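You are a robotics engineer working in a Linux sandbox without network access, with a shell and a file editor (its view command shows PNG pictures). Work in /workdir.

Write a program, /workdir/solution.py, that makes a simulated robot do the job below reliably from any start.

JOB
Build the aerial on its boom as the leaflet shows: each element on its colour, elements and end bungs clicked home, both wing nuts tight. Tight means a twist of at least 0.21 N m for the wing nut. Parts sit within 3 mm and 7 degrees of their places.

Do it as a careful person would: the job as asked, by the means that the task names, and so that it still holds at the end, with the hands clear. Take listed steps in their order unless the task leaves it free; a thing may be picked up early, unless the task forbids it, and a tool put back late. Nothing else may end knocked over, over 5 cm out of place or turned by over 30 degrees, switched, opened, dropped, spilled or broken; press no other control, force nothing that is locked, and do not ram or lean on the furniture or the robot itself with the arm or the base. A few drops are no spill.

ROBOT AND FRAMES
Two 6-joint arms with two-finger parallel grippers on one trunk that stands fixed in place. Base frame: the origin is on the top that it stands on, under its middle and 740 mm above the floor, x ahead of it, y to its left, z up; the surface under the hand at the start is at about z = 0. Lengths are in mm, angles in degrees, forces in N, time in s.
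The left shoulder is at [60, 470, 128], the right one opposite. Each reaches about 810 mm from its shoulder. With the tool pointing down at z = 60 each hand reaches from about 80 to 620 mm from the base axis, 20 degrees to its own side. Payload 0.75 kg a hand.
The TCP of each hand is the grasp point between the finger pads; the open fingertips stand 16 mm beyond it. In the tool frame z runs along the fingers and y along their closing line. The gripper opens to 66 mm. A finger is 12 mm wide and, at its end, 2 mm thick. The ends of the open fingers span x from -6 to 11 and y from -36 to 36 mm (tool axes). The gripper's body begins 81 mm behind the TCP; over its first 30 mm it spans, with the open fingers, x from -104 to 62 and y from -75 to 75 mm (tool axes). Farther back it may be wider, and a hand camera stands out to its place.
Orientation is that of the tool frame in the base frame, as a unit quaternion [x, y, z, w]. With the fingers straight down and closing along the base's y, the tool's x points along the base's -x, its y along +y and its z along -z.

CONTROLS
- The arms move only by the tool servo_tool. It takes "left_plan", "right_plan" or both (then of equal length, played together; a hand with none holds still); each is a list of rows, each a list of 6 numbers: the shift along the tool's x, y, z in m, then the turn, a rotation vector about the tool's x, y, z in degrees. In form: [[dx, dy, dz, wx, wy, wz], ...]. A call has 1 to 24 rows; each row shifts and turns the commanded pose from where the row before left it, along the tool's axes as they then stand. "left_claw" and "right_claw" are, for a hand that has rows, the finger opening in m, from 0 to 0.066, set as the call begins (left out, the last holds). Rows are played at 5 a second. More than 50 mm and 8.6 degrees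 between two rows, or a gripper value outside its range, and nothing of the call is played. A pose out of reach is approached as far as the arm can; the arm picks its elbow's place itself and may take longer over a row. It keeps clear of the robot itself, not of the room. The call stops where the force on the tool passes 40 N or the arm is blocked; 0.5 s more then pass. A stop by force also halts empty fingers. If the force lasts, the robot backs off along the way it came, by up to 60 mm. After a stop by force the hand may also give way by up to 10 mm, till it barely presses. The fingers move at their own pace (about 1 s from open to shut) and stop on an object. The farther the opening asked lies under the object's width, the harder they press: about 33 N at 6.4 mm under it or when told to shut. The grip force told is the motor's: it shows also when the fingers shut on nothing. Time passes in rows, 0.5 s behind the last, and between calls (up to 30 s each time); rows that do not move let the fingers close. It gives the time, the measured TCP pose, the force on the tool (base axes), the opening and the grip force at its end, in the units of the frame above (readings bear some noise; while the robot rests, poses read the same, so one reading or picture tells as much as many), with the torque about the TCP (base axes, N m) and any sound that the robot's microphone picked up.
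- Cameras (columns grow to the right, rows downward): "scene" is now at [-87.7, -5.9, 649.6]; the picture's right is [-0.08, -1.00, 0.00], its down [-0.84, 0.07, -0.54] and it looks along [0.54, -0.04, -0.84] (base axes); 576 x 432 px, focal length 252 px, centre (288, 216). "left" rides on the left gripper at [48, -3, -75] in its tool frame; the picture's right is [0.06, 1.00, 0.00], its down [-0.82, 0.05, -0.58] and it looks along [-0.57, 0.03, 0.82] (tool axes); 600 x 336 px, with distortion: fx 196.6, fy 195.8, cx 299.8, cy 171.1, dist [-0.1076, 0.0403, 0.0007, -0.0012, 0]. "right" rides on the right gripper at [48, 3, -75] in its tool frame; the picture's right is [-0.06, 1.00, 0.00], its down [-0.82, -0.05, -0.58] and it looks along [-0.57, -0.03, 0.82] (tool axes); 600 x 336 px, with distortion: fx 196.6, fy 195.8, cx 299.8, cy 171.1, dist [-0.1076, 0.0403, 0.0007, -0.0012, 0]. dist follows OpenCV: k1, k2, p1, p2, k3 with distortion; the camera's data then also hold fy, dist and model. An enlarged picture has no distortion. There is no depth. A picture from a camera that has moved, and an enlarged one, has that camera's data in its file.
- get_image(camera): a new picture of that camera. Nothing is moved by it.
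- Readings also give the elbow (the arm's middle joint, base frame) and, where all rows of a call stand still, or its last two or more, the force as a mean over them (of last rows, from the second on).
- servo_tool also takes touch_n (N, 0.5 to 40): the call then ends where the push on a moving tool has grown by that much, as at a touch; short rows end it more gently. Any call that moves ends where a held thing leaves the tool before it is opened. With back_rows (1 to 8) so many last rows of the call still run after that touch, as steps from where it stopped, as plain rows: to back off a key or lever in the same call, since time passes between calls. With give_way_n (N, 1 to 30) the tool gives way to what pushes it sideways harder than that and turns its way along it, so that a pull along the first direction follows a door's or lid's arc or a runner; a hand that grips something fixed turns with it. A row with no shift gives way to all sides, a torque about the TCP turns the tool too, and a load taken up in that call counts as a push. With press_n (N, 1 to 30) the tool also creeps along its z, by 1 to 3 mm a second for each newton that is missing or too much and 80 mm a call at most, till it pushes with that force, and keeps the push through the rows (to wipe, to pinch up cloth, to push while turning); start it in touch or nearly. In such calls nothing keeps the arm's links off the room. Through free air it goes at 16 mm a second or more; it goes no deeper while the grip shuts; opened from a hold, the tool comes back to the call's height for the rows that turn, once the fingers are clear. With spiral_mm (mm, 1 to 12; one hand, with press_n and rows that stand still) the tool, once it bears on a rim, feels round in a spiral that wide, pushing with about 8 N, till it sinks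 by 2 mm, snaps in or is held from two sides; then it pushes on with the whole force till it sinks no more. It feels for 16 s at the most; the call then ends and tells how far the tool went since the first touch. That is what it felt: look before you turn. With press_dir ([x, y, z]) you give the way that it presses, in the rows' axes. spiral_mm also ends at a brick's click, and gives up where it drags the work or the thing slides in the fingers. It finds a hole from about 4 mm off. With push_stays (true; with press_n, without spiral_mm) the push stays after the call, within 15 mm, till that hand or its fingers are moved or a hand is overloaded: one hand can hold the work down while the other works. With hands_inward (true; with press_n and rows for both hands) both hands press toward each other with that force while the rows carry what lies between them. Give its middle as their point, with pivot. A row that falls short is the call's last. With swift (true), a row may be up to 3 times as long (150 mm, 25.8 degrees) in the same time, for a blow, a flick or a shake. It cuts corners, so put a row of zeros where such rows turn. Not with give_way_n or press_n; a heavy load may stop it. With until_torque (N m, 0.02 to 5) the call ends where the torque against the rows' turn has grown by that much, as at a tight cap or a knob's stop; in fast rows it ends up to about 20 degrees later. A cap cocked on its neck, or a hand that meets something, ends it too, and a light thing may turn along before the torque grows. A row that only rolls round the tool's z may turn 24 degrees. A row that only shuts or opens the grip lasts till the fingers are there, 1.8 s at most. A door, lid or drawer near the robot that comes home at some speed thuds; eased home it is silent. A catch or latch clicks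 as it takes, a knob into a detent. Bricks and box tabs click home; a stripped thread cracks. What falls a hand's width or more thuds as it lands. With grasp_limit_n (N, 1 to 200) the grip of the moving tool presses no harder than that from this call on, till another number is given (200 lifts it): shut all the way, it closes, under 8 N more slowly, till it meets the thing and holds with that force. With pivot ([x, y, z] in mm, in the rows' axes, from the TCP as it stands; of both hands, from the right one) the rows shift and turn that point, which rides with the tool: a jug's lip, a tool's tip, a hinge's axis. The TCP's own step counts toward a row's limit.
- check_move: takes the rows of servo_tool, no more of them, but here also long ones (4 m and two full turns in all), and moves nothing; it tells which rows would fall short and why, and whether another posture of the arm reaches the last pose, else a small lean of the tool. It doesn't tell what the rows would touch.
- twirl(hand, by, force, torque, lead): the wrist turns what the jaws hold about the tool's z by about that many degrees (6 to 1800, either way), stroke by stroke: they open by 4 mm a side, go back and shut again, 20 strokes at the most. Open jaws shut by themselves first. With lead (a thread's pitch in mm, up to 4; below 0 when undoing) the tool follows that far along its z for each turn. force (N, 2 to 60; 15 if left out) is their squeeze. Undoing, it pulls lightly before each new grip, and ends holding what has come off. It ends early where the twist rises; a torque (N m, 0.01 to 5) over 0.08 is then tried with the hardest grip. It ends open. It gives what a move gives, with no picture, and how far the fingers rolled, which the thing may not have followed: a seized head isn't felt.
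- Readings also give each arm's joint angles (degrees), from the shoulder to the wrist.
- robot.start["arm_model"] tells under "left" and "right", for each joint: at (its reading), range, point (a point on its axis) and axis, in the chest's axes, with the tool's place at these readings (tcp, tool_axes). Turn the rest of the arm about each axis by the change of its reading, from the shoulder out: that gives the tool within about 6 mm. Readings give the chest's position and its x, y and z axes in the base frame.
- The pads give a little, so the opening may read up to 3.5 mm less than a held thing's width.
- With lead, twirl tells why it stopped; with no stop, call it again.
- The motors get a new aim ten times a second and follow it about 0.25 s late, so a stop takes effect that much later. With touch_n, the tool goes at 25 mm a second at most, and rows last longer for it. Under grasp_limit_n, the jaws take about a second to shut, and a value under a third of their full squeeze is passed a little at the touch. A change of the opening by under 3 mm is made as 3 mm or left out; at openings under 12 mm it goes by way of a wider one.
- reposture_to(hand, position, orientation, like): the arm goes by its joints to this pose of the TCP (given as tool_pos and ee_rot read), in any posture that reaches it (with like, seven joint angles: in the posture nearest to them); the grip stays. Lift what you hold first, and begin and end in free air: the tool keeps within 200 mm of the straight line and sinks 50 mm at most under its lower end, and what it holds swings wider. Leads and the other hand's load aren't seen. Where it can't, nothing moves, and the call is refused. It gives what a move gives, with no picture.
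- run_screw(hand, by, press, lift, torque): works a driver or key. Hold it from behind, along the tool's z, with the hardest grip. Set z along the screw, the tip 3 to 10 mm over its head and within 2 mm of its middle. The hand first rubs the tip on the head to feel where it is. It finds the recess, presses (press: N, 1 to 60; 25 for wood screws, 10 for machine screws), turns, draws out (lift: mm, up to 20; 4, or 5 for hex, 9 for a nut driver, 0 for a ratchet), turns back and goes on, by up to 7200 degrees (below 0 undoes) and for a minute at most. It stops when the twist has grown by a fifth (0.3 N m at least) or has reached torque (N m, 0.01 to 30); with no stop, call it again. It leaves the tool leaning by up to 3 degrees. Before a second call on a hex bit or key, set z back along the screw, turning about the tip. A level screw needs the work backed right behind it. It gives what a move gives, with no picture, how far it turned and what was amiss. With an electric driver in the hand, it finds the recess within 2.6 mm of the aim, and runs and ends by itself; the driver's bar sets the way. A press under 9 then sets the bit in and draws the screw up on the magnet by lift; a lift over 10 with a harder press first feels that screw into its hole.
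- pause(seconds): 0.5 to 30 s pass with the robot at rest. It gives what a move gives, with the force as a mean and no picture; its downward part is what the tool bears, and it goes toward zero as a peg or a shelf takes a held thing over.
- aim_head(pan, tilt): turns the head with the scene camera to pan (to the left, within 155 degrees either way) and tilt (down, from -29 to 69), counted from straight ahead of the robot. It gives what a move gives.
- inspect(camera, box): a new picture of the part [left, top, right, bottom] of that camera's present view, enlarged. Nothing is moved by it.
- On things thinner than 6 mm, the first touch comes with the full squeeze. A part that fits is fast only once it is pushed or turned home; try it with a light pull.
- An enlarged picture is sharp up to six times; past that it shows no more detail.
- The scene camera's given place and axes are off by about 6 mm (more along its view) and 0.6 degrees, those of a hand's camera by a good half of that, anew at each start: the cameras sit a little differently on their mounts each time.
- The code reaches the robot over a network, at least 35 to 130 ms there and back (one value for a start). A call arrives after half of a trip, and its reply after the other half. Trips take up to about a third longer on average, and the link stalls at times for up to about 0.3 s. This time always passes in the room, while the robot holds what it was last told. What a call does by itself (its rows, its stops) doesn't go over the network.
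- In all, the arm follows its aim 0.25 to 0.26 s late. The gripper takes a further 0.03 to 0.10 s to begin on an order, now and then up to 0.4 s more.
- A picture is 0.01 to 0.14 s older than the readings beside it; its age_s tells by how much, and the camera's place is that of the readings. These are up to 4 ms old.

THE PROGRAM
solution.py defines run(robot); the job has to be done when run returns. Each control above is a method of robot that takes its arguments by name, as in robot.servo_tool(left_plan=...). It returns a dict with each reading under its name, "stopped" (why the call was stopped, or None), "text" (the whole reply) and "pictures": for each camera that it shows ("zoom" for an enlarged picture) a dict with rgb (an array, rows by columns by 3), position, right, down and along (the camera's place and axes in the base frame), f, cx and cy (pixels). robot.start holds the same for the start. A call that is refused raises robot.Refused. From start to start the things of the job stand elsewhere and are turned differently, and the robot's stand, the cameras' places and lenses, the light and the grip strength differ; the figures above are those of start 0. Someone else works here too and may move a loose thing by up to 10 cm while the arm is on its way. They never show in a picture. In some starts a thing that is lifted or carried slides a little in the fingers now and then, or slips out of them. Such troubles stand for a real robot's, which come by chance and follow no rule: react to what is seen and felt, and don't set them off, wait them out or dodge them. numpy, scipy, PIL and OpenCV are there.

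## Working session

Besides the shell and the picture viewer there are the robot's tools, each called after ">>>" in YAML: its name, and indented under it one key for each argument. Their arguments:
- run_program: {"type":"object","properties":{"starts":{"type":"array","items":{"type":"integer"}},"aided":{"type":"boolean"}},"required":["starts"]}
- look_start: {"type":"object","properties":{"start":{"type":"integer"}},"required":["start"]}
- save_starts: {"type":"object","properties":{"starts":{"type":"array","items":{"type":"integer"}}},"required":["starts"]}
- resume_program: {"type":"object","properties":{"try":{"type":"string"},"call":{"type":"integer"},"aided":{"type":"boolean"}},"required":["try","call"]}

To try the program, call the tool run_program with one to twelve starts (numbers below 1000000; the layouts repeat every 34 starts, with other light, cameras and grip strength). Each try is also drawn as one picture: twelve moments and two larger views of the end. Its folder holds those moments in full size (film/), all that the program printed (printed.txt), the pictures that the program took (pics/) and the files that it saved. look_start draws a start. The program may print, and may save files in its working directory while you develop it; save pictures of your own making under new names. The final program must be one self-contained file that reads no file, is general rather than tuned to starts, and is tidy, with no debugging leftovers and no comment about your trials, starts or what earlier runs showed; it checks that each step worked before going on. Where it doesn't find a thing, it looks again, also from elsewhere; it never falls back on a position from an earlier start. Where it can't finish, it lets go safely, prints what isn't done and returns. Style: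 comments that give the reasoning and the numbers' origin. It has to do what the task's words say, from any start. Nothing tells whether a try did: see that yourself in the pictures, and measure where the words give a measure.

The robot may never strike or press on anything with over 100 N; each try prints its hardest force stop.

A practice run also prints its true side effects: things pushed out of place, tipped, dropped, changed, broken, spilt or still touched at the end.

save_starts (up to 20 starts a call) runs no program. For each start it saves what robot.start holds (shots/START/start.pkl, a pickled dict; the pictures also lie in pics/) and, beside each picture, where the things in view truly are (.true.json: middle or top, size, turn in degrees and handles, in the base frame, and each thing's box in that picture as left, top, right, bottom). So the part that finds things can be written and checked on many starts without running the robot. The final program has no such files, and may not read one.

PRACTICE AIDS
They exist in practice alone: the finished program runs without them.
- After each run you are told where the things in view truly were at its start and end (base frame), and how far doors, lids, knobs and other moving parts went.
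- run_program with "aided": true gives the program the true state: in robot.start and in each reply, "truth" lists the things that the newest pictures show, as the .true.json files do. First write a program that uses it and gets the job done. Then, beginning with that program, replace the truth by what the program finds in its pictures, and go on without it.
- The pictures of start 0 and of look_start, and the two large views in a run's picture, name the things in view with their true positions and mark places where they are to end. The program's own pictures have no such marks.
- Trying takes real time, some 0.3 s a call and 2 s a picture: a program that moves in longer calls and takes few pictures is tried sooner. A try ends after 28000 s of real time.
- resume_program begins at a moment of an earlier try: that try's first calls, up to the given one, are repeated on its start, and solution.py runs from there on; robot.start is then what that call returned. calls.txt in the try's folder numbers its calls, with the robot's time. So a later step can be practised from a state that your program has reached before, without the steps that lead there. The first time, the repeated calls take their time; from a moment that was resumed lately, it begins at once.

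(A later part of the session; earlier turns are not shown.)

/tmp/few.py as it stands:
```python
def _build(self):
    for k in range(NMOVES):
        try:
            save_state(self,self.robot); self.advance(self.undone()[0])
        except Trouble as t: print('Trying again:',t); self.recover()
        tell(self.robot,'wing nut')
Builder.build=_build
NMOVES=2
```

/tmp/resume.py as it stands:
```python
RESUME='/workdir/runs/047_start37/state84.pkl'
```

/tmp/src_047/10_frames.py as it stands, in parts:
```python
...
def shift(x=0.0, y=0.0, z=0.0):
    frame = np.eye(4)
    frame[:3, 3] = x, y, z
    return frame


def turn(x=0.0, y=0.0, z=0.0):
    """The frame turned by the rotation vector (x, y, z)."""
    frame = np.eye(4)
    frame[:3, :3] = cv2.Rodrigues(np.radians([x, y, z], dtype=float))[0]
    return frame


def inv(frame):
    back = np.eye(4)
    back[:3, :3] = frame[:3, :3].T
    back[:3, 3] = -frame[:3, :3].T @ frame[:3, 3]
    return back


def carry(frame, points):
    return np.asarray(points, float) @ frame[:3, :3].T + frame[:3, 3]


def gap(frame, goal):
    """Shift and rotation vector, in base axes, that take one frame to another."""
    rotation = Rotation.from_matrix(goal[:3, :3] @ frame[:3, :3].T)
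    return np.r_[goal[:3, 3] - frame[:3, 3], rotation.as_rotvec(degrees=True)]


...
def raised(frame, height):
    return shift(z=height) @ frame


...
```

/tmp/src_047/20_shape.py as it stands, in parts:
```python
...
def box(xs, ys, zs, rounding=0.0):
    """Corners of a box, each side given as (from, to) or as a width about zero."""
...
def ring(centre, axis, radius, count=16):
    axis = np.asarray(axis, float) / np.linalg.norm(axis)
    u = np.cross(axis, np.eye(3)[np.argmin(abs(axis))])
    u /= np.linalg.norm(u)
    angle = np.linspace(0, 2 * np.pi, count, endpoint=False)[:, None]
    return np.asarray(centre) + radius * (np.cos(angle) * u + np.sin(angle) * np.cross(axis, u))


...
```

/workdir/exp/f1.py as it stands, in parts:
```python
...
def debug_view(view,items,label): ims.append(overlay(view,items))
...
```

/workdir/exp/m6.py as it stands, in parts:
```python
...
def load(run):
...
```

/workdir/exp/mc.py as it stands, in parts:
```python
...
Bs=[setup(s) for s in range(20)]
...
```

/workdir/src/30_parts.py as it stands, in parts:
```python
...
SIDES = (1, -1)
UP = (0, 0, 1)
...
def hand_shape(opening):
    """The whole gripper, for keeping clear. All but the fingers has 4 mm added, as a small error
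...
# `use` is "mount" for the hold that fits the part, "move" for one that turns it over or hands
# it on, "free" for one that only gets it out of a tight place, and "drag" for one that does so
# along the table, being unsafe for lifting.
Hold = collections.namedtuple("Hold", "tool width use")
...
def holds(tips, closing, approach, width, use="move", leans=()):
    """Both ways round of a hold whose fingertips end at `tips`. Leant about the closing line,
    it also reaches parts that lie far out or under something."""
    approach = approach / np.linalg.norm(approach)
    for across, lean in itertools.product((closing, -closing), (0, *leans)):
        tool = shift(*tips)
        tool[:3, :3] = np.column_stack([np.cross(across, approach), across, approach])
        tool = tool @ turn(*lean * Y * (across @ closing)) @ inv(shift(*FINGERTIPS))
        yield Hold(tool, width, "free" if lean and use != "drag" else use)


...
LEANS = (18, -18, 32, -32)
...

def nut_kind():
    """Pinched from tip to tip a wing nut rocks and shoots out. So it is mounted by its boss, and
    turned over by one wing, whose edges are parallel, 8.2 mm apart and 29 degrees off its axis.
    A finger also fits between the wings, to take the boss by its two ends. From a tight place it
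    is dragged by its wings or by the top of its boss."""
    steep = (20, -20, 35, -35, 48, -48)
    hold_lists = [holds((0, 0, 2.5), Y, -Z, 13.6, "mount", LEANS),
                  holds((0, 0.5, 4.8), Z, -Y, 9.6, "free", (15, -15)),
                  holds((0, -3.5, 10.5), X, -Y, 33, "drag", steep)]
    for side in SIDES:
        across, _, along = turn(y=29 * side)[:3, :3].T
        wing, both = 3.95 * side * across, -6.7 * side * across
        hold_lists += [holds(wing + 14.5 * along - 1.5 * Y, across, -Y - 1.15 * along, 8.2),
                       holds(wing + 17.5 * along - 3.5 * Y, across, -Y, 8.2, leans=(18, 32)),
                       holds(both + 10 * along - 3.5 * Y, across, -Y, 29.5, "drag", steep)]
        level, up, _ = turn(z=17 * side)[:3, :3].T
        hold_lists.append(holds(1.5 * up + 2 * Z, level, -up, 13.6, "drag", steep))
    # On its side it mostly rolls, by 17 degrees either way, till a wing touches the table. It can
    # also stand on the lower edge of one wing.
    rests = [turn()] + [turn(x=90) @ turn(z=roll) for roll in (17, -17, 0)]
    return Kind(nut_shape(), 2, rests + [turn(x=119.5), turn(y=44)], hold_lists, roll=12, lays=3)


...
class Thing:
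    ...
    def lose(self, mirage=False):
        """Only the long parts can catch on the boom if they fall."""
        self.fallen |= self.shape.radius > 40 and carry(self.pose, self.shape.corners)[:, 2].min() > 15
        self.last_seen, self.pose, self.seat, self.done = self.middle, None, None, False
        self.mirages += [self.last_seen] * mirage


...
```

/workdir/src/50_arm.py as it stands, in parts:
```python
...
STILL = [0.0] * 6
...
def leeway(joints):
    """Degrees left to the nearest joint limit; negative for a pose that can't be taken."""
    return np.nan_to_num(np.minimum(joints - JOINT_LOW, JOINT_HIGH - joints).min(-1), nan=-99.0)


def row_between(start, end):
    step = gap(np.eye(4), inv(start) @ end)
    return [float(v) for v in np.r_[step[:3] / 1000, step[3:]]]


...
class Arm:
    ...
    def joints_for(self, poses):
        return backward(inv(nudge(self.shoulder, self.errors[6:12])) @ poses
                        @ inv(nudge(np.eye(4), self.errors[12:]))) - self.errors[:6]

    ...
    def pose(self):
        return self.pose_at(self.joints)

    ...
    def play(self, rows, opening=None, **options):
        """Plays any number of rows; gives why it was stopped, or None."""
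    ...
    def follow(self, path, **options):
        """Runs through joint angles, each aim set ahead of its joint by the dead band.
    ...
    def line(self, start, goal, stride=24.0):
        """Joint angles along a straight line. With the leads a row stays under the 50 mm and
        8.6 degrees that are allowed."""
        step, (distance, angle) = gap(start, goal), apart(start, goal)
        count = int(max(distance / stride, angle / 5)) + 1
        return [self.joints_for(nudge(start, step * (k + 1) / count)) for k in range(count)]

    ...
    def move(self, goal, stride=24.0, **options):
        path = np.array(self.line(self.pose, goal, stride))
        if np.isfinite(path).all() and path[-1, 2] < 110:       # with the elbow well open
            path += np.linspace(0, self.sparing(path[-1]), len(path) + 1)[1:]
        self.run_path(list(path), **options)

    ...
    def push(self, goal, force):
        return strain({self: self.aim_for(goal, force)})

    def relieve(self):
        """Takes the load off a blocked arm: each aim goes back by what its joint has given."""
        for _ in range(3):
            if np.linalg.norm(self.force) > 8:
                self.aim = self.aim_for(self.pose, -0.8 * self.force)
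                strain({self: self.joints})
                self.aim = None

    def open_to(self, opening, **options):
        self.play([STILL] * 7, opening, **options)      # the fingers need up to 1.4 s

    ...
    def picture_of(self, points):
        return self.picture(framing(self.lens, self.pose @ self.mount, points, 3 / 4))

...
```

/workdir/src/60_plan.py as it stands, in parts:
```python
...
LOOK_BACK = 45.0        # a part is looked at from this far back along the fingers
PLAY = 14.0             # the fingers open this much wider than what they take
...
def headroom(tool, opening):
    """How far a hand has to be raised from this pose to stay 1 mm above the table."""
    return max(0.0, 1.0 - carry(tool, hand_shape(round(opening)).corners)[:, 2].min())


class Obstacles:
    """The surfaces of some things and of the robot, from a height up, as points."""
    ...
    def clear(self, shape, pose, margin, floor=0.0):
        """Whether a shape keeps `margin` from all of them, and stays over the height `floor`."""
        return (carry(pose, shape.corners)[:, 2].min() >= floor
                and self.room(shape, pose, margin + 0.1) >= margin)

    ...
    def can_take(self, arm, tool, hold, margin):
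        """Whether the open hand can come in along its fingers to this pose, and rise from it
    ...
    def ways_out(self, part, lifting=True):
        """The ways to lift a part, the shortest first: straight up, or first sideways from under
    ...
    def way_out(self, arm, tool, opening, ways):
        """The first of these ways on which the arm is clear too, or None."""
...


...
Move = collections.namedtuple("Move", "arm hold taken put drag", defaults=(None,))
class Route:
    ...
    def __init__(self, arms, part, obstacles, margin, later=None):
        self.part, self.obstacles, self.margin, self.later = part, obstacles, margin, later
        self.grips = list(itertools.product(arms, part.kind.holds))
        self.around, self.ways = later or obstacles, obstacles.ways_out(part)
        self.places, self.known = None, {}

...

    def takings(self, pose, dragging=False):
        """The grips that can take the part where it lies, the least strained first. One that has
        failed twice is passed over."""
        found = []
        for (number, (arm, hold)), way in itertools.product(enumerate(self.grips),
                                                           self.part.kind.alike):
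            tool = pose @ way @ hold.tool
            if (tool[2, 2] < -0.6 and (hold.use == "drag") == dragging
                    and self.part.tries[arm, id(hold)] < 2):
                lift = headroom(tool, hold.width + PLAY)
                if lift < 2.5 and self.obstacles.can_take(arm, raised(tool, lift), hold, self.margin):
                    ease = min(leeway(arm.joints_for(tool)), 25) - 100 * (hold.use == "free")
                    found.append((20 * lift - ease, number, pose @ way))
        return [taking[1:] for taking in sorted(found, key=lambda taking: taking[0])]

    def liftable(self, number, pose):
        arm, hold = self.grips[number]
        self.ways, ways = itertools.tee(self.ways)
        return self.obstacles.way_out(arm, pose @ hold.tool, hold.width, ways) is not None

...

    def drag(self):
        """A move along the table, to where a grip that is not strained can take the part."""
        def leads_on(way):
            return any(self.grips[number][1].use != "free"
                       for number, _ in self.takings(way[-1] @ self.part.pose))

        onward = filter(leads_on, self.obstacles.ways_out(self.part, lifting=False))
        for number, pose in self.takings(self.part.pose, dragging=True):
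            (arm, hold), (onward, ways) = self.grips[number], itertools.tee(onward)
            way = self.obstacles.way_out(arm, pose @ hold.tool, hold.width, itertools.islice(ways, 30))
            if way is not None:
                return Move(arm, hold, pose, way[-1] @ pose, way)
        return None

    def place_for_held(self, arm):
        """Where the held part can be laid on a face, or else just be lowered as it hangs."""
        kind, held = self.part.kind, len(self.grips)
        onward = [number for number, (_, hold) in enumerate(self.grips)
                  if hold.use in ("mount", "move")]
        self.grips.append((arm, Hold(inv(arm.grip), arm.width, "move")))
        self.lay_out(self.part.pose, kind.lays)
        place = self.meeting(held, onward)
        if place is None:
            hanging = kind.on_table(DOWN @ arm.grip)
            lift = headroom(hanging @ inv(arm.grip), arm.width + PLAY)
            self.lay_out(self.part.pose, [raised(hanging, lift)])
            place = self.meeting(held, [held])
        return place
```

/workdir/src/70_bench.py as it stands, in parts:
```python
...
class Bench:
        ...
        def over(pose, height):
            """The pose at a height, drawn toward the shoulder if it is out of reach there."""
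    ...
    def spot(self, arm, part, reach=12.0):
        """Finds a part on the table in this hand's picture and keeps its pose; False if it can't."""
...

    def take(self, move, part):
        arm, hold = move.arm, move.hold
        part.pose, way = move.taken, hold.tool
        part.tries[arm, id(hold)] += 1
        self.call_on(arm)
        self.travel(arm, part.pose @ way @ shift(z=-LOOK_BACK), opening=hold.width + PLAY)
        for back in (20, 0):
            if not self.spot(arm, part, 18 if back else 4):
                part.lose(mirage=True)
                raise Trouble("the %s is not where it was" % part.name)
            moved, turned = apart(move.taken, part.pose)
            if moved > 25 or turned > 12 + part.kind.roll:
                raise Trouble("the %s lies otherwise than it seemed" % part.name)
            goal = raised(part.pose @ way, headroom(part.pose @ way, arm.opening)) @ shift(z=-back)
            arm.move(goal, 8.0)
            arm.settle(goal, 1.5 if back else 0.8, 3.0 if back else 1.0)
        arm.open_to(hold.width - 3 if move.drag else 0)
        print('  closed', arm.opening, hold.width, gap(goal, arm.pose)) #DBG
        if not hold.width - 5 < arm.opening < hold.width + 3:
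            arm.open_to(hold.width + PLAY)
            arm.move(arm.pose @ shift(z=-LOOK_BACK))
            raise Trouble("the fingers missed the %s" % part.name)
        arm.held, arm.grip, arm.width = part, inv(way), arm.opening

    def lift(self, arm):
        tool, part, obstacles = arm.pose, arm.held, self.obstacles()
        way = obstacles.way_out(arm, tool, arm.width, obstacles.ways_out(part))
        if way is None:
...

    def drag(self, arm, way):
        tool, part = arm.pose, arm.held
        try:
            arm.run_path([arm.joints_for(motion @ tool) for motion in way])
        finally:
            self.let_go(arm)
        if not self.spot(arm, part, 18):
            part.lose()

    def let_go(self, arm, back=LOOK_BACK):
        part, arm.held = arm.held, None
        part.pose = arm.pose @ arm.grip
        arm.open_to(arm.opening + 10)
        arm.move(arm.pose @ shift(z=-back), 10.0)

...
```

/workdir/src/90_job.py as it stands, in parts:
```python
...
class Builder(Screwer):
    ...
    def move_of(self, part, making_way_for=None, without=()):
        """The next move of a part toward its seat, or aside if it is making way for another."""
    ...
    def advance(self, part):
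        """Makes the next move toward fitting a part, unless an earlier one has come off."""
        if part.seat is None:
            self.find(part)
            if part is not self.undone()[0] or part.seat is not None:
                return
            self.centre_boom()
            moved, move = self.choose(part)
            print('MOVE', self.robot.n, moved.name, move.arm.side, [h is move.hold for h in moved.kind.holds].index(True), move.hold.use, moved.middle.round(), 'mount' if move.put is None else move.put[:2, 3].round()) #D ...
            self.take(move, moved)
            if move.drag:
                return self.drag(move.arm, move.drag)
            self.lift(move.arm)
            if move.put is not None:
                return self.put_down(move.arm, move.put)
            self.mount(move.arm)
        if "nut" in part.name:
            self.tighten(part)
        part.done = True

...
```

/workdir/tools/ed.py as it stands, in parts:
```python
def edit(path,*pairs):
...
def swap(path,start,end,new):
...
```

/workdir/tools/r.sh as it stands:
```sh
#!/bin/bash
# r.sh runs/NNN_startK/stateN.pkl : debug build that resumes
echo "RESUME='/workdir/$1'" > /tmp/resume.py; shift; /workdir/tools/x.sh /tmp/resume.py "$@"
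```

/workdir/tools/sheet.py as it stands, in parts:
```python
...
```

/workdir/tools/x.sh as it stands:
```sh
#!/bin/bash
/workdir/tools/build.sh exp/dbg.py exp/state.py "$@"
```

>>> resume_program:
  try: "047_start37"
  call: 84
  aided: true

```text
start 37: the program ran to its end; ended at 317 s after 65 calls; force stops 0; side effects: none; picture: runs/051_start37/film.png
truly, at the start (base frame, mm): 
truly, at the end (base frame, mm): 
STATE 85 wall 105 cpu 3 sim 211
[v1]  slide 0.81 [ 0.17 -0.34 -0.06  0.01 -0.    0.01] 0.0
MOVE 94 block right 0 mount [ 453. -162.    8.] [200. -50.]
[v2]  spot block 0.93 [ 0.42 -0.21 -0.08 -0.66 -0.8  -1.04]
[v3]  spot block 0.89 [-0.02  0.13  0.39 -0.    0.13 -0.07]
  closed 25.4 26 [-0.18  0.19  0.97 -0.12 -0.06 -0.04]
[v4]  grip block 0.89 [-0.04 -0.04  1.19 -0.04 -0.65 -0.05] 25.4
[v5]  grip block 0.87 [ 0.04 -0.01  0.05 -0.2   0.68 -0.18] 25.4
[v6]  spot block 0.9 [ 0.04 -0.67 -1.95 -0.17  0.26 -0.75]
STATE 114 wall 141 cpu 7 sim 257
[v7]  slide 0.81 [ 0.17 -0.34 -0.06  0.01 -0.    0.01] 0.0
MOVE 123 second nut right 52 drag [342. -35.   7.] [296. -19.]
[v8]  spot second nut 0.71 [-1.16 -0.11  0.6   0.19 -0.42  1.19]
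[v9]  spot second nut 0.73 [ 0.    0.36 -0.35 -0.16 -0.21 -0.23]
  closed 11.6 13.6 [-0.86  0.21  0.01  0.19 -0.13  0.  ]
Trying again: stopped in row 5 (right hand): the held thing left the tool; the commanded pose is now the measured one
STATE 149 wall 177 cpu 11 sim 317
Not done: first bung, second bung, red element, yellow element, green element, blue element, white element, dipole, block, cover, reflector, first nut, second nut
```

```bash
cd /workdir && tail -22 runs/051_start37/log.txt | cut -c1-260; python3 tools/sheet.py /tmp/s.png 3 1 runs/051_start37/v008.jpg runs/051_start37/v009.jpg $(ls runs/051_start37/pics/*scene.png | tail -1); ls runs/051_start37/pics | tail -5; cat /tmp/pl.txt | cut -c1-400
```

```text
#128 [158] servo_tool {'right_plan': 6} t=280 p=[347.7 -50.   36.9] q=[53.1 28.8  0.  87.1  8.2 52.1 53.6] F=[0.5 1.1 0.3] T=[-0.04 -0.01  0.01] w=27.3 g=0 | 
#129 [158] servo_tool {'right_plan': 4} t=282 p=[350.6 -49.1  37.6] q=[53.  28.8  0.  87.1  8.  51.4 53.6] F=[-0.7 -0.4  0.8] T=[-0.06  0.1   0.03] w=27.3 g=0 | 
#130 [159] inspect {'camera': 'right', 'box': [235, 105, 355, 172]} | 
#131 [160] servo_tool {'right_plan': 6} t=284 p=[353.7 -44.   21.6] q=[53.  31.2  0.  86.3  8.1 49.9 53.6] F=[-1.8 -3.5  0.5] T=[ 0.04 -0.04  0.03] w=27.3 g=0 | 
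#132 [161] servo_tool {'right_plan': 4} t=285 p=[352.  -41.6  21.3] q=[53.5 31.2  0.  86.4  7.5 49.3 54.3] F=[ 0.  -0.7  0.2] T=[ 0.07 -0.02  0.  ] w=27.3 g=0 | 
#133 [162] servo_tool {'right_plan': 4} t=287 p=[350.7 -43.2  18.4] q=[53.4 31.2  0.  87.   8.1 48.9 53.8] F=[0.8 0.9 1.2] T=[-0.02 -0.03 -0.01] w=27.3 g=0 | 
#134 [162] servo_tool {'right_plan': 4} t=288 p=[351.2 -44.1  18.7] q=[53.3 31.2  0.  86.9  8.2 49.3 53.8] F=[-1.8 -1.8  0.9] T=[-0.05  0.02  0.01] w=27.3 g=0 | 
#135 [164] servo_tool {'right_claw': 0.011, 'right_plan': 7} t=290 p=[351.  -43.1  19.1] q=[53.4 31.2  0.  86.8  7.9 49.2 54. ] F=[-1.7  -1.48  1.25] T=[ 0.04 -0.06  0.  ] w=11.6 g=5 | 
#136 [165] servo_tool {'right_plan': 10} t=292 p=[329.6 -35.6  14.3] q=[56.1 31.   0.  88.3  7.1 48.3 57.1] F=[-0.1  1.1  0.4] T=[-0.1   0.04  0.01] w=10.3 g=0 STOP stopped in row 5 (right hand): the held thing left the tool; the commanded pose is now the meas
#137 [166] servo_tool {'right_claw': 0.02, 'right_plan': 7} t=295 p=[329.3 -36.   14.3] q=[56.1 31.   0.  88.3  7.1 48.4 57.1] F=[-0.59 -0.39 -0.13] T=[ 0.08 -0.05 -0.01] w=20.3 g=0 | 
#138 [167] servo_tool {'right_plan': 8} t=297 p=[326.7 -49.   51.5] q=[55.6 25.8  0.  89.   6.4 53.3 57.3] F=[ 2.2  1.6 -0.1] T=[-0.07  0.08  0.02] w=20.3 g=0 | 
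#139 [168] pause {'seconds': 0.5} | 
#140 [168] pause {'seconds': 0.5} | 
#141 [169] servo_tool {'right_claw': 0.028, 'right_plan': 7} t=301 p=[326.8 -49.1  51.8] q=[55.6 25.8  0.  89.1  6.4 53.2 57.3] F=[ 1.51  1.89 -0.19] T=[-0.04  0.07 -0.01] w=28.3 g=0 | 
#142 [170] servo_tool {'right_plan': 7} t=303 p=[324.4 -57.4  80.3] q=[55.2 22.2  0.  89.   6.2 57.  57.6] F=[ 1.5  0.  -1.1] T=[-0.04  0.02  0.02] w=28.3 g=0 | 
#143 [171] get_image {'camera': 'scene'} EXTRA {'taken': ''} | 
#144 [171] pause {'seconds': 0.5} | 
#145 [172] pause {'seconds': 0.5} | 
#146 [173] servo_tool {'right_claw': 0.036, 'right_plan': 7} t=308 p=[325.1 -57.7  81.8] q=[55.2 22.1  0.  88.8  6.  57.2 57.7] F=[-0.76 -1.2  -1.18] T=[ 0.08 -0.06 -0.01] w=36.3 g=0 | 
#147 [174] servo_tool {'right_plan': 7} t=310 p=[323.2 -65.9 108.4] q=[54.8 19.   0.  88.3  6.  60.8 57.7] F=[ 1.1  2.1 -0.5] T=[-0.05  0.06  0.02] w=36.3 g=0 | 
#148 [177] servo_tool {'right_plan': 24} t=316 p=[ 261.4 -476.6  301.6] q=[ -1.7 -26.3   0.  101.2  -0.2 107.6  -5.7] F=[2.2 0.  1.6] T=[ 0.02 -0.08 -0.02] w=36.3 g=0 | 
#149 [177] servo_tool {'right_plan': 3} t=317 p=[ 261.1 -476.   301.6] q=[ -1.5 -26.3   0.  101.3  -0.2 107.6  -5.6] F=[1.7 0.7 0.7] T=[0.03 0.02 0.  ] w=36.3 g=0 | 
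159_zoom.png
162_zoom.json
162_zoom.png
176_scene.json
176_scene.png
```

View /tmp/s.png

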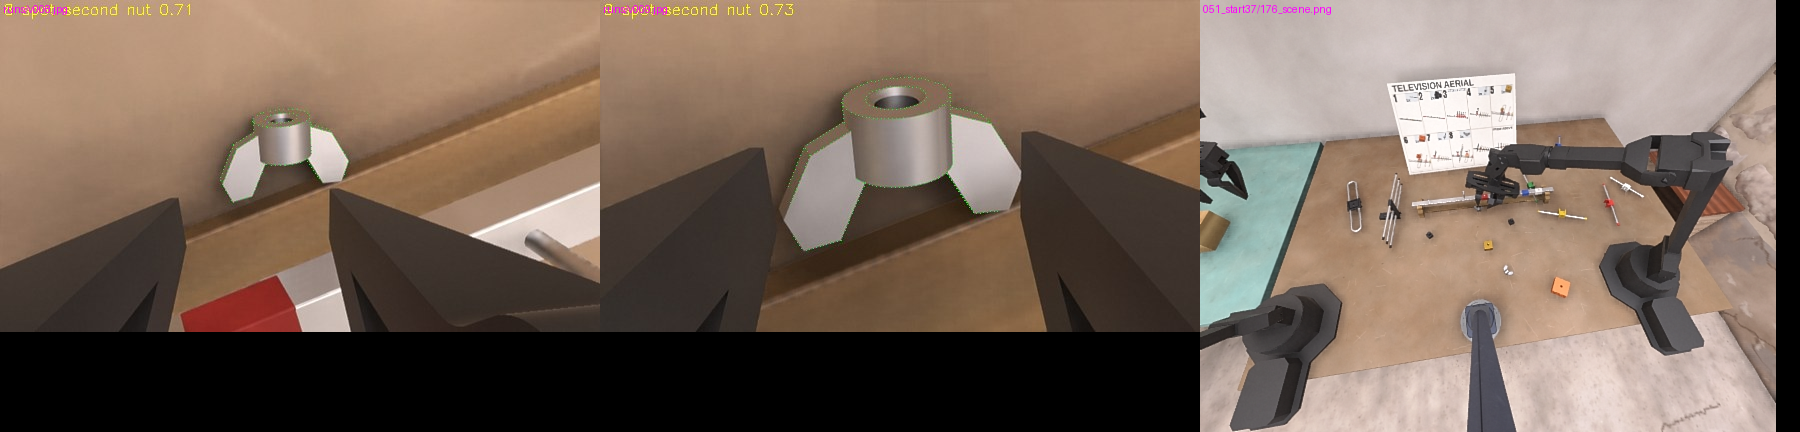

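```bash
cd /workdir && python3 - <<'E'
import sys; sys.path.insert(0,'/workdir/tools')
from ed import *
swap('src/70_bench.py','    def drag(self, arm, way):','    def let_go(self','''    def drag(self, arm, way):
        """Slowly, so that the hand keeps its height. A part that slips out on the way has still
        come part of it."""
        tool, part = arm.pose, arm.held
        stops = [tool] + [motion @ tool for motion in way]
        arm.follow([joints for pair in zip(stops, stops[1:]) for joints in arm.line(*pair, 2.0)])
        print('  dragged', gap(stops[-1], arm.pose), arm.opening, arm.reply['stopped']) #DBG
        arm.relieve()
        self.let_go(arm)
        if not self.spot(arm, part, 18):
            part.lose()

''')
edit('src/70_bench.py','hold.width - 3 if move.drag','hold.width - 5 if move.drag')
E
sed -i 's/NMOVES=2/NMOVES=3/' /tmp/few.py; tools/r.sh runs/047_start37/state111.pkl /tmp/few.py
```

```text
2650 solution.py
```

>>> resume_program:
  try: "047_start37"
  call: 111
  aided: true

```text
start 37: the program ran to its end; ended at 391 s after 83 calls; force stops 0; side effects: none; picture: runs/052_start37/film.png
truly, at the start (base frame, mm): 
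truly, at the end (base frame, mm): 
STATE 112 wall 30 cpu 3 sim 256
[v1]  slide 0.82 [ 0.17 -0.33 -0.06  0.01 -0.    0.01] 0.0
MOVE 121 second nut right 52 drag [342. -35.   7.] [296. -19.]
[v2]  spot second nut 0.69 [-0.87  0.06  0.59  0.53 -0.45  1.35]
[v3]  spot second nut 0.73 [-0.29 -0.02 -0.17 -0.38 -0.25 -0.35]
  closed 7.8 13.6 [-1.02  2.11  2.63  0.51 -0.24  0.17]
Trying again: the fingers missed the second nut
STATE 137 wall 56 cpu 7 sim 295
[v4]  slide 0.82 [ 0.16 -0.33 -0.06  0.01 -0.    0.01] 0.0
MOVE 146 second nut right 52 drag [341. -35.   7.] [301.  -7.]
[v5]  spot second nut 0.68 [  2.64   2.01   0.38 -17.72   1.75  10.88]
[v6]  spot second nut 0.73 [ 0.02  0.33 -0.62  0.56 -0.03  0.28]
  closed 16.8 13.6 [-1.38 -0.31 -0.73 -0.44  0.38 -0.04]
Trying again: the fingers missed the second nut
STATE 163 wall 84 cpu 11 sim 336
[v7]  slide 0.8 [ 0.33  3.29  0.12  0.02 -0.   -0.01] 0.0
MOVE 172 second nut right 54 drag [344. -31.   7.] [304.  -5.]
[v8]  spot second nut 0.76 [-0.56  2.03 -0.28 -0.95 -0.73  6.19]
[v9]  spot second nut 0.81 [-0.17 -0.13 -0.03  0.21  0.06  0.21]
  closed 8.8 13.6 [-0.02  1.19  0.83 -0.14  0.02 -0.12]
  dragged [ 30.15 -25.79  -1.3   -0.11   0.21  -0.13] 7.8 stopped in row 3 (right hand): the held thing left the tool; the commanded pose is now the measured one
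[v10]  spot second nut 0.68 [ 4.27  0.13 -1.43 -1.07 -2.91 14.8 ]
STATE 194 wall 120 cpu 18 sim 391
Not done: first bung, second bung, red element, yellow element, green element, blue element, white element, dipole, block, cover, reflector, first nut, second nut
```

```bash
cd /workdir && tools/r.sh runs/047_start41/state110.pkl /tmp/few.py
```

```text
2650 solution.py
```

>>> resume_program:
  try: "047_start41"
  call: 110
  aided: true

```text
start 41: the program ran to its end; ended at 404 s after 86 calls; force stops 0; side effects: none; picture: runs/053_start41/film.png
truly, at the start (base frame, mm): 
truly, at the end (base frame, mm): 
STATE 111 wall 127 cpu 3 sim 258
[v1]  slide 0.83 [ 0.09  0.12 -0.04 -0.   -0.    0.  ] 0.0
MOVE 120 second nut right 63 drag [ 185. -431.    7.] [ 274. -427.]
[v2]  spot second nut 0.69 [ 0.55  0.78  1.9  -1.1  -0.14  1.15]
[v3]  spot second nut 0.76 [-0.32 -0.35  0.29  0.86 -0.09 -0.43]
  closed 7.7 13.6 [ 0.54 -0.01 -0.31 -0.01  0.01  0.01]
Trying again: the fingers missed the second nut
STATE 135 wall 152 cpu 7 sim 295
[v4]  slide 0.83 [ 0.09  0.13 -0.04 -0.   -0.    0.  ] 0.0
  gone second nut
[v5]  search second nut [ 174. -429.] 0.69 0.66
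MOVE 144 second nut right 99 drag [ 176. -436.    7.] [ 265. -432.]
[v6]  spot second nut 0.69 [ 0.78  0.04  2.09  0.46  0.25 -0.63]
[v7]  spot second nut 0.72 [-0.39 -0.25 -0.15 -0.21 -0.2   0.15]
  closed 9.4 13.6 [-0.44 -0.59  0.    0.12  0.02  0.17]
  dragged [-0.51  0.05  0.14 -0.07  0.31 -0.06] 9.4 None
[v8]  spot second nut 0.01 [  20.48  -15.64   -0.01   74.26 -130.27   23.47]
STATE 158 wall 184 cpu 16 sim 331
[v9]  slide 0.83 [ 0.1  -0.01 -0.04  0.   -0.    0.  ] 0.0
MOVE 166 first bung right 10 move [213. 220.  12.] [272.  70.]
[v10]  spot first bung 0.9 [-0.76  0.72  1.85 -0.02  0.31 -0.03]
[v11]  spot first bung 0.78 [ 0.16 -0.05 -0.08  0.21  0.25  0.15]
  closed 15.8 17 [ 1.16 -0.28 -0.2   0.14 -0.02 -0.35]
[v12]  grip first bung 0.84 [-0.99  0.03  0.11 -0.07 -0.41 -0.1 ] 15.8
[v13]  grip first bung 0.88 [ 0.44  0.01 -0.47  0.03  1.07  0.11] 15.8
[v14]  spot first bung 0.9 [-1.21  1.13  1.    0.2   0.17 -0.06]
   TRUTH wing nut [91.0, -224.0, 7.0] 107.0 90 {'foot_top_z': [0.0, 14.0]}
   TRUTH wing nut [172.0, -440.0, 7.0] -90.0 90 {'foot_top_z': [-5.0, 18.0]}
STATE 196 wall 233 cpu 21 sim 404
Not done: first bung, second bung, red element, yellow element, green element, blue element, white element, dipole, block, cover, reflector, first nut, second nut
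```

```bash
cd /workdir && cat /tmp/pl.txt | grep -o "^[0-9]* [0-9]* moves [0-9]*s\|[^ ]*FAIL[a-z ]*\|[^ ]*![a-z]*\|LOOP\|[^ ]*D>[^ ]*\|[^ ]*\[[0-9]*s\]" | tr '\n' ' '
```

```text
0 29 moves 31s 1 26 moves 26s 2 25 moves 25s 3 27 moves 34s 1nu:r52~D>(309,-9) 4 27 moves 31s 5 28 moves 36s 6 30 moves 34s 7 29 moves 37s 2nu:r63~D>(267,-444) 8 28 moves 34s 9 27 moves 31s 
```

```bash
cd /workdir && cp -r src /tmp/src_pinch && python3 - <<'E'
import sys; sys.path.insert(0,'/workdir/tools')
from ed import *
swap('src/30_parts.py','def nut_kind():','    # On its side it mostly rolls','''def nut_kind():
    """Pinched from tip to tip a wing nut rocks and shoots out. So it is mounted by its boss, and
    turned over by one wing, whose edges are parallel, 8.2 mm apart and 29 degrees off its axis.
    A finger also fits between the wings, to take the boss by its two ends."""
    hold_lists = [holds((0, 0, 2.5), Y, -Z, 13.6, "mount", LEANS),
                  holds((0, 0.5, 4.8), Z, -Y, 9.6, "free", (15, -15))]
    for side in SIDES:
        across, _, along = turn(y=29 * side)[:3, :3].T
        middle = 3.95 * side * across
        hold_lists += [holds(middle + 14.5 * along - 1.5 * Y, across, -Y - 1.15 * along, 8.2),
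                       holds(middle + 17.5 * along - 3.5 * Y, across, -Y, 8.2, leans=(18, 32))]
''')
edit('src/30_parts.py','''# it on, "free" for one that only gets it out of a tight place, and "drag" for one that does so
# along the table, being unsafe for lifting.''','''# it on, and "free" for one that only gets it out of a tight place.''','"free" if lean and use != "drag" else use','"free" if lean else use')
swap('src/60_plan.py','    def takings(self, pose','    def liftable(self','''    def takings(self, pose):
        """The grips that can take the part where it lies, the least strained first. One that has
        failed twice is passed over."""
        found = []
        for (number, (arm, hold)), way in itertools.product(enumerate(self.grips),
                                                           self.part.kind.alike):
            tool = pose @ way @ hold.tool
            if tool[2, 2] < -0.6 and self.part.tries[arm, id(hold)] < 2:
                lift = headroom(tool, hold.width + PLAY)
                if lift < 2.5 and self.obstacles.can_take(arm, raised(tool, lift), hold, self.margin):
                    ease = min(leeway(arm.joints_for(tool)), 25) - 100 * (hold.use == "free")
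                    found.append((20 * lift - ease, number, pose @ way))
        return [taking[1:] for taking in sorted(found, key=lambda taking: taking[0])]

''')
swap('src/60_plan.py','    def drag(self):','    def place_for_held','''    def drag(self):
        """Where no grip fits, the fingertips, 6 mm apart, may still get on top of the part and
        draw it along the table to where one does."""
        def leads_on(way):
            return any(self.grips[number][1].use != "free"
                       for number, _ in self.takings(way[-1] @ part.pose))

        part, itself = self.part, Obstacles([self.part])
        body = carry(part.pose, part.shape.solids[0])
        top = np.r_[body.mean(0)[:2], body[:, 2].max() + 3]
        touches = [hold for closing in ring(0 * Z, UP, 1, 12)[:6]
                   for hold in holds(top, closing, -Z, 6 - PLAY, "free", (15, -15, 30, -30, 45, -45))]
        onward = filter(leads_on, self.obstacles.ways_out(part, lifting=False))
        for hold, arm in itertools.product(sorted(touches, key=lambda hold: hold.tool[2, 2]), self.arms):
            if (self.obstacles.can_take(arm, hold.tool, hold, self.margin + 1)
                    and itself.clear(hand_shape(6), raised(hold.tool, 3), 1)):
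                onward, ways = itertools.tee(onward)
                way = self.obstacles.way_out(arm, hold.tool, 6, itertools.islice(ways, 30))
                if way is not None:
                    return Move(arm, hold._replace(tool=inv(part.pose) @ hold.tool), part.pose, None, way)
        return None

''')
edit('src/60_plan.py','''        self.grips = list(itertools.product(arms, part.kind.holds))''','''        self.arms, self.grips = arms, list(itertools.product(arms, part.kind.holds))''')
edit('src/70_bench.py','''    def take(self, move, part):
''','''    def reach_for(self, move, part):
        """Brings the open hand to a hold, correcting its aim from two pictures on the way."""
''','''        arm.open_to(hold.width - 5 if move.drag else 0)
        print('  closed', arm.opening, hold.width, gap(goal, arm.pose)) #DBG
''','''        print('  reached', gap(goal, arm.pose), arm.force) #DBG

    def take(self, arm, part, hold):
        arm.open_to(0)
        print('  closed', arm.opening, hold.width) #DBG
''','''        arm.held, arm.grip, arm.width = part, inv(way), arm.opening

    def lift(self, arm):
        tool, part, obstacles = arm.pose, arm.held, self.obstacles()
''','''        arm.held, arm.grip, arm.width = part, inv(hold.tool), arm.opening
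        tool, obstacles = arm.pose, self.obstacles()
''')
swap('src/70_bench.py','    def drag(self, arm, way):','    def let_go(self','''    def drag(self, arm, part, way):
        """The fingertips hold on a part better than the table does."""
        tool = arm.pose
        stops = [tool] + [shift(z=-motion[2, 3]) @ motion @ tool for motion in way]
        rows = [row_between(*pair) for pair in zip(stops, stops[1:])]
        stopped = arm.play([STILL] * 6 + rows, press_n=3, press_dir=(-tool[2, :3]).tolist())
        print('  dragged', gap(stops[-1], arm.pose), arm.force, stopped) #DBG
        part.pose = shift(*gap(tool, arm.pose)[:2]) @ part.pose
        arm.move(raised(arm.pose, 8), 4.0)
        arm.move(arm.pose @ shift(z=-LOOK_BACK), 10.0, opening=40)
        if not self.spot(arm, part, 18):
            part.lose()

''')
edit('src/90_job.py','''            self.take(move, moved)
            if move.drag:
                return self.drag(move.arm, move.drag)
            self.lift(move.arm)
''','''            self.reach_for(move, moved)
            if move.drag:
                return self.drag(move.arm, moved, move.drag)
            self.take(move.arm, moved, move.hold)
''','''[h is move.hold for h in moved.kind.holds].index(True), move.hold.use,''','''([h is move.hold for h in moved.kind.holds] + [True]).index(True), 'drag %s' % (move.drag[-1] @ moved.pose - moved.pose)[:2, 3] if move.drag else move.hold.use,''')
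E
sed -i 's/NMOVES=3/NMOVES=2/' /tmp/few.py; tools/r.sh runs/047_start37/state111.pkl /tmp/few.py; cat > /tmp/why.py <<'E'
exec(open('/workdir/exp/mc.py').read().split("if __name__")[0])
b=Bs[0][0]
for f,name in [('/tmp/mc_nut_%d.pkl'%k,'second nut') for k in range(4)]+[('/tmp/mc_dipole_0.pkl','dipole'),('/tmp/mc_reflector_0.pkl','reflector')]:
    P=pickle.load(open(f,'rb'))
    for k,p in P.items(): b.things[k].pose=p
    part=b.things[name]; t=time.time(); m=b.move_of(part)
    print(f,part.middle,None if m is None else (m.arm.side,(m.taken@m.hold.tool)[:3,2],m.drag and (m.drag[-1]@part.pose-part.pose)[:3,3]),time.time()-t)
E
python3 /tmp/why.py
```

```text
2653 solution.py
/tmp/mc_nut_0.pkl [ 341.33 -104.96    6.8 ] ('right', array([ 0., -0., -1.]), array([-20.,   0.,   2.])) 0.22063708305358887
/tmp/mc_nut_1.pkl [516.49 -62.7    6.8 ] ('right', array([ 0.26,  0.  , -0.97]), array([-100.,    0.,    2.])) 0.6318395137786865
/tmp/mc_nut_2.pkl [ 409.45 -219.53    6.8 ] ('right', array([ 0.,  0., -1.]), array([40.,  0.,  2.])) 0.20310378074645996
/tmp/mc_nut_3.pkl [ 206.18 -451.68    6.8 ] ('right', array([-0.5 , -0.  , -0.87]), array([ 56.38, -20.52,   2.  ])) 0.4389317035675049
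/tmp/mc_dipole_0.pkl [155.44 365.28   9.05] ('left', array([ 0.  ,  0.5 , -0.87]), array([ 10.42, -59.09,   2.  ])) 0.5796120166778564
/tmp/mc_reflector_0.pkl [121.51 342.01  42.  ] None 0.3164377212524414
```

>>> resume_program:
  try: "047_start37"
  call: 111
  aided: true

```text
start 37: the program ran to its end; ended at 402 s after 66 calls; force stops 0; side effects: none; picture: runs/054_start37/film.png
truly, at the start (base frame, mm): 
truly, at the end (base frame, mm): loop dipole middle [428.0, 387.0, 9.0], turned -76.0 degrees; brass matching block middle [214.0, -50.0, 9.0], turned -90.0 degrees; orange rain cover middle [57.0, -231.0, 11.0], turned 148.0 degrees; three-rod reflector middle [368.0, 261.0, 42.0], turned -94.0 degrees; red element middle [313.0, -491.0, 9.0], turned -98.0 degrees; yellow element middle [296.0, -314.0, 9.0], turned 161.0 degrees; green element middle [428.0, -240.0, 9.0], turned 6.0 degrees; blue element middle [618.0, -402.0, 9.0], turned -108.0 degrees; white element middle [371.0, -582.0, 9.0], turned -53.0 degrees; wing nut middle [125.0, -94.0, 7.0], turned 32.0 degrees; wing nut middle [357.0, -32.0, 6.0], turned 89.0 degrees; black end bung middle [274.0, 130.0, 12.0], turned -53.0 degrees; black end bung middle [273.0, -139.0, 9.0], turned 179.0 degrees; electric cross screwdriver middle [368.0, 819.0, 159.0], turned 0.0 degrees; way bar (green end pushed in: it drives in; red: o middle [368.0, 814.0, 108.0], slid to 5.0 (shut -5.0, open 5.0); electric cross screwdriver shaft middle [368.0, 820.0, 55.0], turned to -0.0 degrees (shut 0.0, open 360.0)
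truly, parts that move: way bar (green end pushed in: it drives in; red: o slides from -5 (shut) to 5 (open) mm: 5 at the start, 5 to 5 on the way, 5 at the end; electric cross screwdriver shaft turns from 0 (shut) to 360 (open) degrees: -0 at the start, -0 to -0 on the way, -0 at the end
STATE 112 wall 4 cpu 3 sim 256
[v1]  slide 0.82 [ 0.17 -0.33 -0.06  0.01 -0.    0.01] 0.0
MOVE 121 second nut left 32 drag [-37.59  13.68] [342. -35.   7.] mount
[v2]  spot second nut 0.75 [-0.34  0.74  2.56 -0.59  0.61  0.52]
[v3]  spot second nut 0.86 [-0.14 -0.01 -0.24  0.41  0.3  -0.05]
  reached [ 0.26 -0.16  1.31 -0.45 -0.26 -0.1 ] [ 3.1 -6.3  1.5]
  dragged [  0.68  -1.28 -15.29   0.19   0.07  -0.09] [ 2.9 -6.7 -1.1] None
[v4]  spot second nut 0.0 [ -1.66 -29.3   -0.76  36.75 -83.55 -13.6 ]
STATE 139 wall 39 cpu 9 sim 299
[v5]  slide 0.82 [ 0.17 -0.32 -0.06  0.01 -0.    0.01] 0.0
[v6]  search second nut [340. -33.] 0.52 0.4
MOVE 149 first bung right 11 move [ 276. -139.   12.] [ 260. -128.]
[v7]  spot first bung 0.88 [-0.01  0.77 -0.68  0.08  0.26  0.21]
[v8]  spot first bung 0.87 [ 0.13  0.2   0.03 -0.03  0.24 -0.12]
  reached [-0.09  0.7   0.13  0.17 -0.03  0.09] [ 0.   0.7 -0.1]
  closed 15.9 17
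[v9]  grip first bung 0.87 [ 0.14 -0.21  0.1  -0.09  0.16  0.17] 15.9
[v10]  grip first bung 0.8 [-0.18  0.17  0.01 -0.37 -0.43 -0.16] 15.9
[v11]  spot first bung 0.84 [ 0.51  1.3  -0.97  0.39 -0.04 -0.4 ]
   TRUTH wing nut [125.0, -94.0, 7.0] 32.0 90 {'foot_top_z': [0.0, 14.0]}
   TRUTH wing nut [357.0, -32.0, 6.0] 89.0 113 {'foot_top_z': [-5.0, 17.0]}
STATE 177 wall 152 cpu 62 sim 402
Not done: first bung, second bung, red element, yellow element, green element, blue element, white element, dipole, block, cover, reflector, first nut, second nut
```

```bash
cd /workdir && tools/r.sh runs/047_start41/state110.pkl /tmp/few.py
```

```text
2653 solution.py
```

>>> resume_program:
  try: "047_start41"
  call: 110
  aided: true

```text
start 41: the program ran to its end; ended at 333 s after 48 calls; force stops 0; side effects: none; picture: runs/055_start41/film.png
truly, at the start (base frame, mm): 
truly, at the end (base frame, mm): 
STATE 111 wall 4 cpu 3 sim 258
[v1]  slide 0.83 [ 0.09  0.13 -0.04 -0.   -0.    0.  ] 0.0
MOVE 120 second nut right 32 drag [80.  0.] [ 185. -431.    7.] mount
[v2]  spot second nut 0.75 [0.59 0.28 1.7  0.93 0.85 0.01]
[v3]  spot second nut 0.85 [-0.14  0.    0.7  -0.11 -0.59  0.09]
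  reached [-0.49 -0.35 -0.13 -0.06  0.03 -0.25] [-0.7  0.  -1.2]
  dragged [-1.62  1.77 -6.5  -0.06 -0.02  0.05] [-3.6  0.1  0.4] None
[v4]  spot second nut 0.0 [ 12.95  22.51  -3.68 -32.72  94.51 -73.83]
STATE 133 wall 33 cpu 10 sim 291
[v5]  slide 0.83 [ 0.09  0.14 -0.04 -0.   -0.    0.  ] 0.0
[v6]  search second nut [ 185. -426.] 0.69 0.67
MOVE 142 second nut right 32 drag [80.  0.] [ 185. -431.    7.] mount
[v7]  spot second nut 0.75 [ 0.49  0.27  2.33  0.12  0.84 -0.15]
[v8]  spot second nut 0.84 [ 0.   -0.14  0.19  0.3  -0.63 -0.06]
  reached [ 0.17 -0.65 -0.3  -0.09 -0.13  0.29] [1.2 1.3 0.5]
  dragged [-2.82  1.11 -7.11 -0.01 -0.16 -0.2 ] [-3.1  0.6  1.2] None
[v9]  spot second nut 0.0 [  6.82  15.89  -4.19 -43.05  86.73 -63.49]
STATE 158 wall 67 cpu 18 sim 333
Not done: first bung, second bung, red element, yellow element, green element, blue element, white element, dipole, block, cover, reflector, first nut, second nut
```

```bash
cd /workdir && grep -B2 -A3 "press_n" runs/054_start37/log.txt runs/055_start41/log.txt | cut -d: -f2- | cut -c1-520
```

```text
 4} t=290 p=[346.5 -34.4  29.5] q=[ 60.3  54.6   0.   40.    0.1  84.9 -87.5] F=[ 3.7 -6.5 -0.1] T=[ 0.07  0.05 -0.01] w=6.5 g=0 | 
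 4} t=292 p=[346.7 -36.   34.1] q=[ 60.3  54.6   0.   39.2   0.3  85.3 -87.5] F=[ 3.1 -6.3  1.5] T=[0.13 0.08 0.  ] w=6.5 g=0 | 
#135 [32] servo_tool {'press_n': 3, 'press_dir': [0.015, -0.004, 1.0], 'left_plan': 13} t=295 p=[309.9 -23.1  18.4] q=[ 63.   46.7   0.   57.2   0.2  75.5 -85. ] F=[ 2.9 -6.7 -1.1] T=[0.12 0.02 0.02] w=6.5 g=0 | 
 6} t=297 p=[308.5 -22.5  25.3] q=[ 63.1  46.7   0.   55.9   0.2  77.5 -84.8] F=[ 1.1 -2.6 -1.5] T=[0.   0.03 0.02] w=6.5 g=0 | 
 0.04, 'left_plan': 8} t=299 p=[308.5 -23.2  71.8] q=[ 63.2  44.6   0.   50.8   0.1  84.5 -84.8] F=[ 2.9 -7.3  1. ] T=[0.14 0.   0.01] w=40.6 g=0 | 
 'left', 'box': [172, 38, 427, 181]} | 
--
 6} t=282 p=[ 199.8 -432.2   25.6] q=[  9.3  -2.5   0.  142.5   4.5  68.6   6.1] F=[ 1.9  0.  -0.9] T=[-0.02  0.01  0.04] w=5.8 g=0 | 
 4} t=283 p=[ 200.  -431.4   26.4] q=[  9.5  -2.8   0.  142.5   4.5  68.6   6.2] F=[-0.7  0.  -1.2] T=[ 0.01 -0.11 -0.01] w=5.8 g=0 | 
#129 [27] servo_tool {'press_n': 3, 'press_dir': [-0.504, -0.013, 0.863], 'right_plan': 18} t=287 p=[ 278.3 -429.    20.1] q=[  7.7   9.9   0.  126.6   3.4  71.9   5.3] F=[-3.6  0.1  0.4] T=[ 0.05 -0.14 -0.05] w=5.8 g=0 | 
 5} t=289 p=[ 278.4 -429.6   25.4] q=[  7.5   9.4   0.  126.1   3.4  73.3   5.1] F=[-0.1 -0.4 -0.9] T=[-0.01 -0.01  0.04] w=5.8 g=0 | 
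 0.04, 'right_plan': 8} t=291 p=[ 300.8 -430.9   63. ] q=[  7.    7.8   0.  119.    2.8  82.2   5.3] F=[-0.8  0.  -1.9] T=[-0.02 -0.09  0.  ] w=39.8 g=0 | 
 'right', 'box': [186, 35, 414, 163]} | 
--
 'right', 'box': [233, 80, 361, 151]} | 
 6} t=313 p=[ 200.7 -431.6   26.4] q=[  9.9  -2.8   0.  142.4   4.2  68.6   6.8] F=[1.2 1.3 0.5] T=[0.   0.07 0.01] w=5.4 g=0 | 
#149 [54] servo_tool {'press_n': 3, 'press_dir': [-0.501, -0.006, 0.865], 'right_plan': 18} t=317 p=[ 277.8 -429.9   19.5] q=[  7.8   9.8   0.  126.9   3.   71.5   5.7] F=[-3.1  0.6  1.2] T=[ 0.01 -0.1  -0.05] w=5.4 g=0 | 
 6} t=319 p=[ 277.8 -430.9   23.7] q=[  7.6   9.5   0.  126.4   3.   72.9   5.4] F=[-0.5 -0.1 -1. ] T=[-0.03 -0.08  0.05] w=5.4 g=0 | 
 0.04, 'right_plan': 8} t=321 p=[ 300.  -431.2   62.6] q=[  7.    7.7   0.  119.2   2.7  82.    5.6] F=[ 0.1 -0.4 -1.3] T=[-0.02  0.03  0.02] w=40.5 g=0 | 
 'right', 'box': [185, 34, 414, 162]} | 
```

```bash
cd /workdir && cat > /tmp/few2.py <<'E'
def _build(self):
    part=self.things['second nut']; m=self.move_of(part); arm=m.arm
    self.reach_for(m,part); arm.open_to(0)
    tool=raised(part.pose@m.hold.tool,-3); d=(m.drag[-1]@part.pose-part.pose)[:3,3]*(1,1,0); d/=np.linalg.norm(d)
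    print('dir',d,'tool',tool[:3,:3])
    def pic(l):
        v=arm.picture_of(carry(arm.pose,box(70,70,(-5,35)))); debug_view(v,[(part.shape,part.pose)],l); print(l,gap(tool,arm.pose),arm.force)
    pic('over')
    for s in (0,0,4,8,14,22,32):
        arm.push(shift(*s*d)@tool,-5*Z); pic('drag %d'%s)
    ease(arm); arm.move(raised(arm.pose,30),4.)
Builder.build=_build
E
tools/r.sh runs/047_start41/state110.pkl /tmp/few2.py
```

```text
2657 solution.py
```

>>> resume_program:
  try: "047_start41"
  call: 110
  aided: true

```text
start 41: the program ran to its end; ended at 301 s after 32 calls; force stops 0; side effects: none; picture: runs/056_start41/film.png
truly, at the start (base frame, mm): 
truly, at the end (base frame, mm): 
[v1]  spot second nut 0.8 [0.81 0.25 2.33 0.53 0.75 0.09]
[v2]  spot second nut 0.83 [-0.26  0.2   0.07  0.07 -0.51  0.06]
  reached [ 0.7   0.13  0.86 -0.15  0.06 -0.09] [-0.2  0.6  1.1]
dir [1. 0. 0.] tool [[-0.86 -0.   -0.5 ]
 [-0.01  1.    0.01]
 [ 0.5   0.01 -0.86]]
[v3]over [ 0.5   0.33  3.86 -0.12  0.06  0.02] [ 0.72  0.21 -0.32]
[v4]drag 0 [ 2.55 -0.09  0.85  0.2  -0.78 -0.08] [0.52 0.37 1.87]
[v5]drag 0 [ 2.16 -0.18  0.67  0.2  -0.65 -0.08] [0.73 0.48 1.58]
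[v6]drag 4 [ 2.58 -1.07 -0.67  0.09 -0.2  -0.06] [-1.54 -0.2   3.05]
[v7]drag 8 [ 5.57 -0.99 -0.79  0.09 -0.31 -0.06] [-2.53 -0.01  0.2 ]
[v8]drag 14 [11.78 -0.16 -1.02  0.09 -0.42 -0.06] [-2.95 -0.41 -0.36]
[v9]drag 22 [19.09 -0.89 -0.81 -0.04 -0.2  -0.13] [-2.84 -0.3  -0.25]
[v10]drag 32 [29.59 -0.38 -1.77 -0.04 -0.43 -0.13] [-3.18 -0.26  0.08]
STATE 142 wall 33 cpu 5 sim 301
Not done: first bung, second bung, red element, yellow element, green element, blue element, white element, dipole, block, cover, reflector, first nut, second nut
```

```bash
cd /workdir && python3 tools/sheet.py /tmp/s.png 3 0.8 runs/056_start41/v00[2-9].jpg runs/056_start41/v010.jpg
```

```text
(no output)
```

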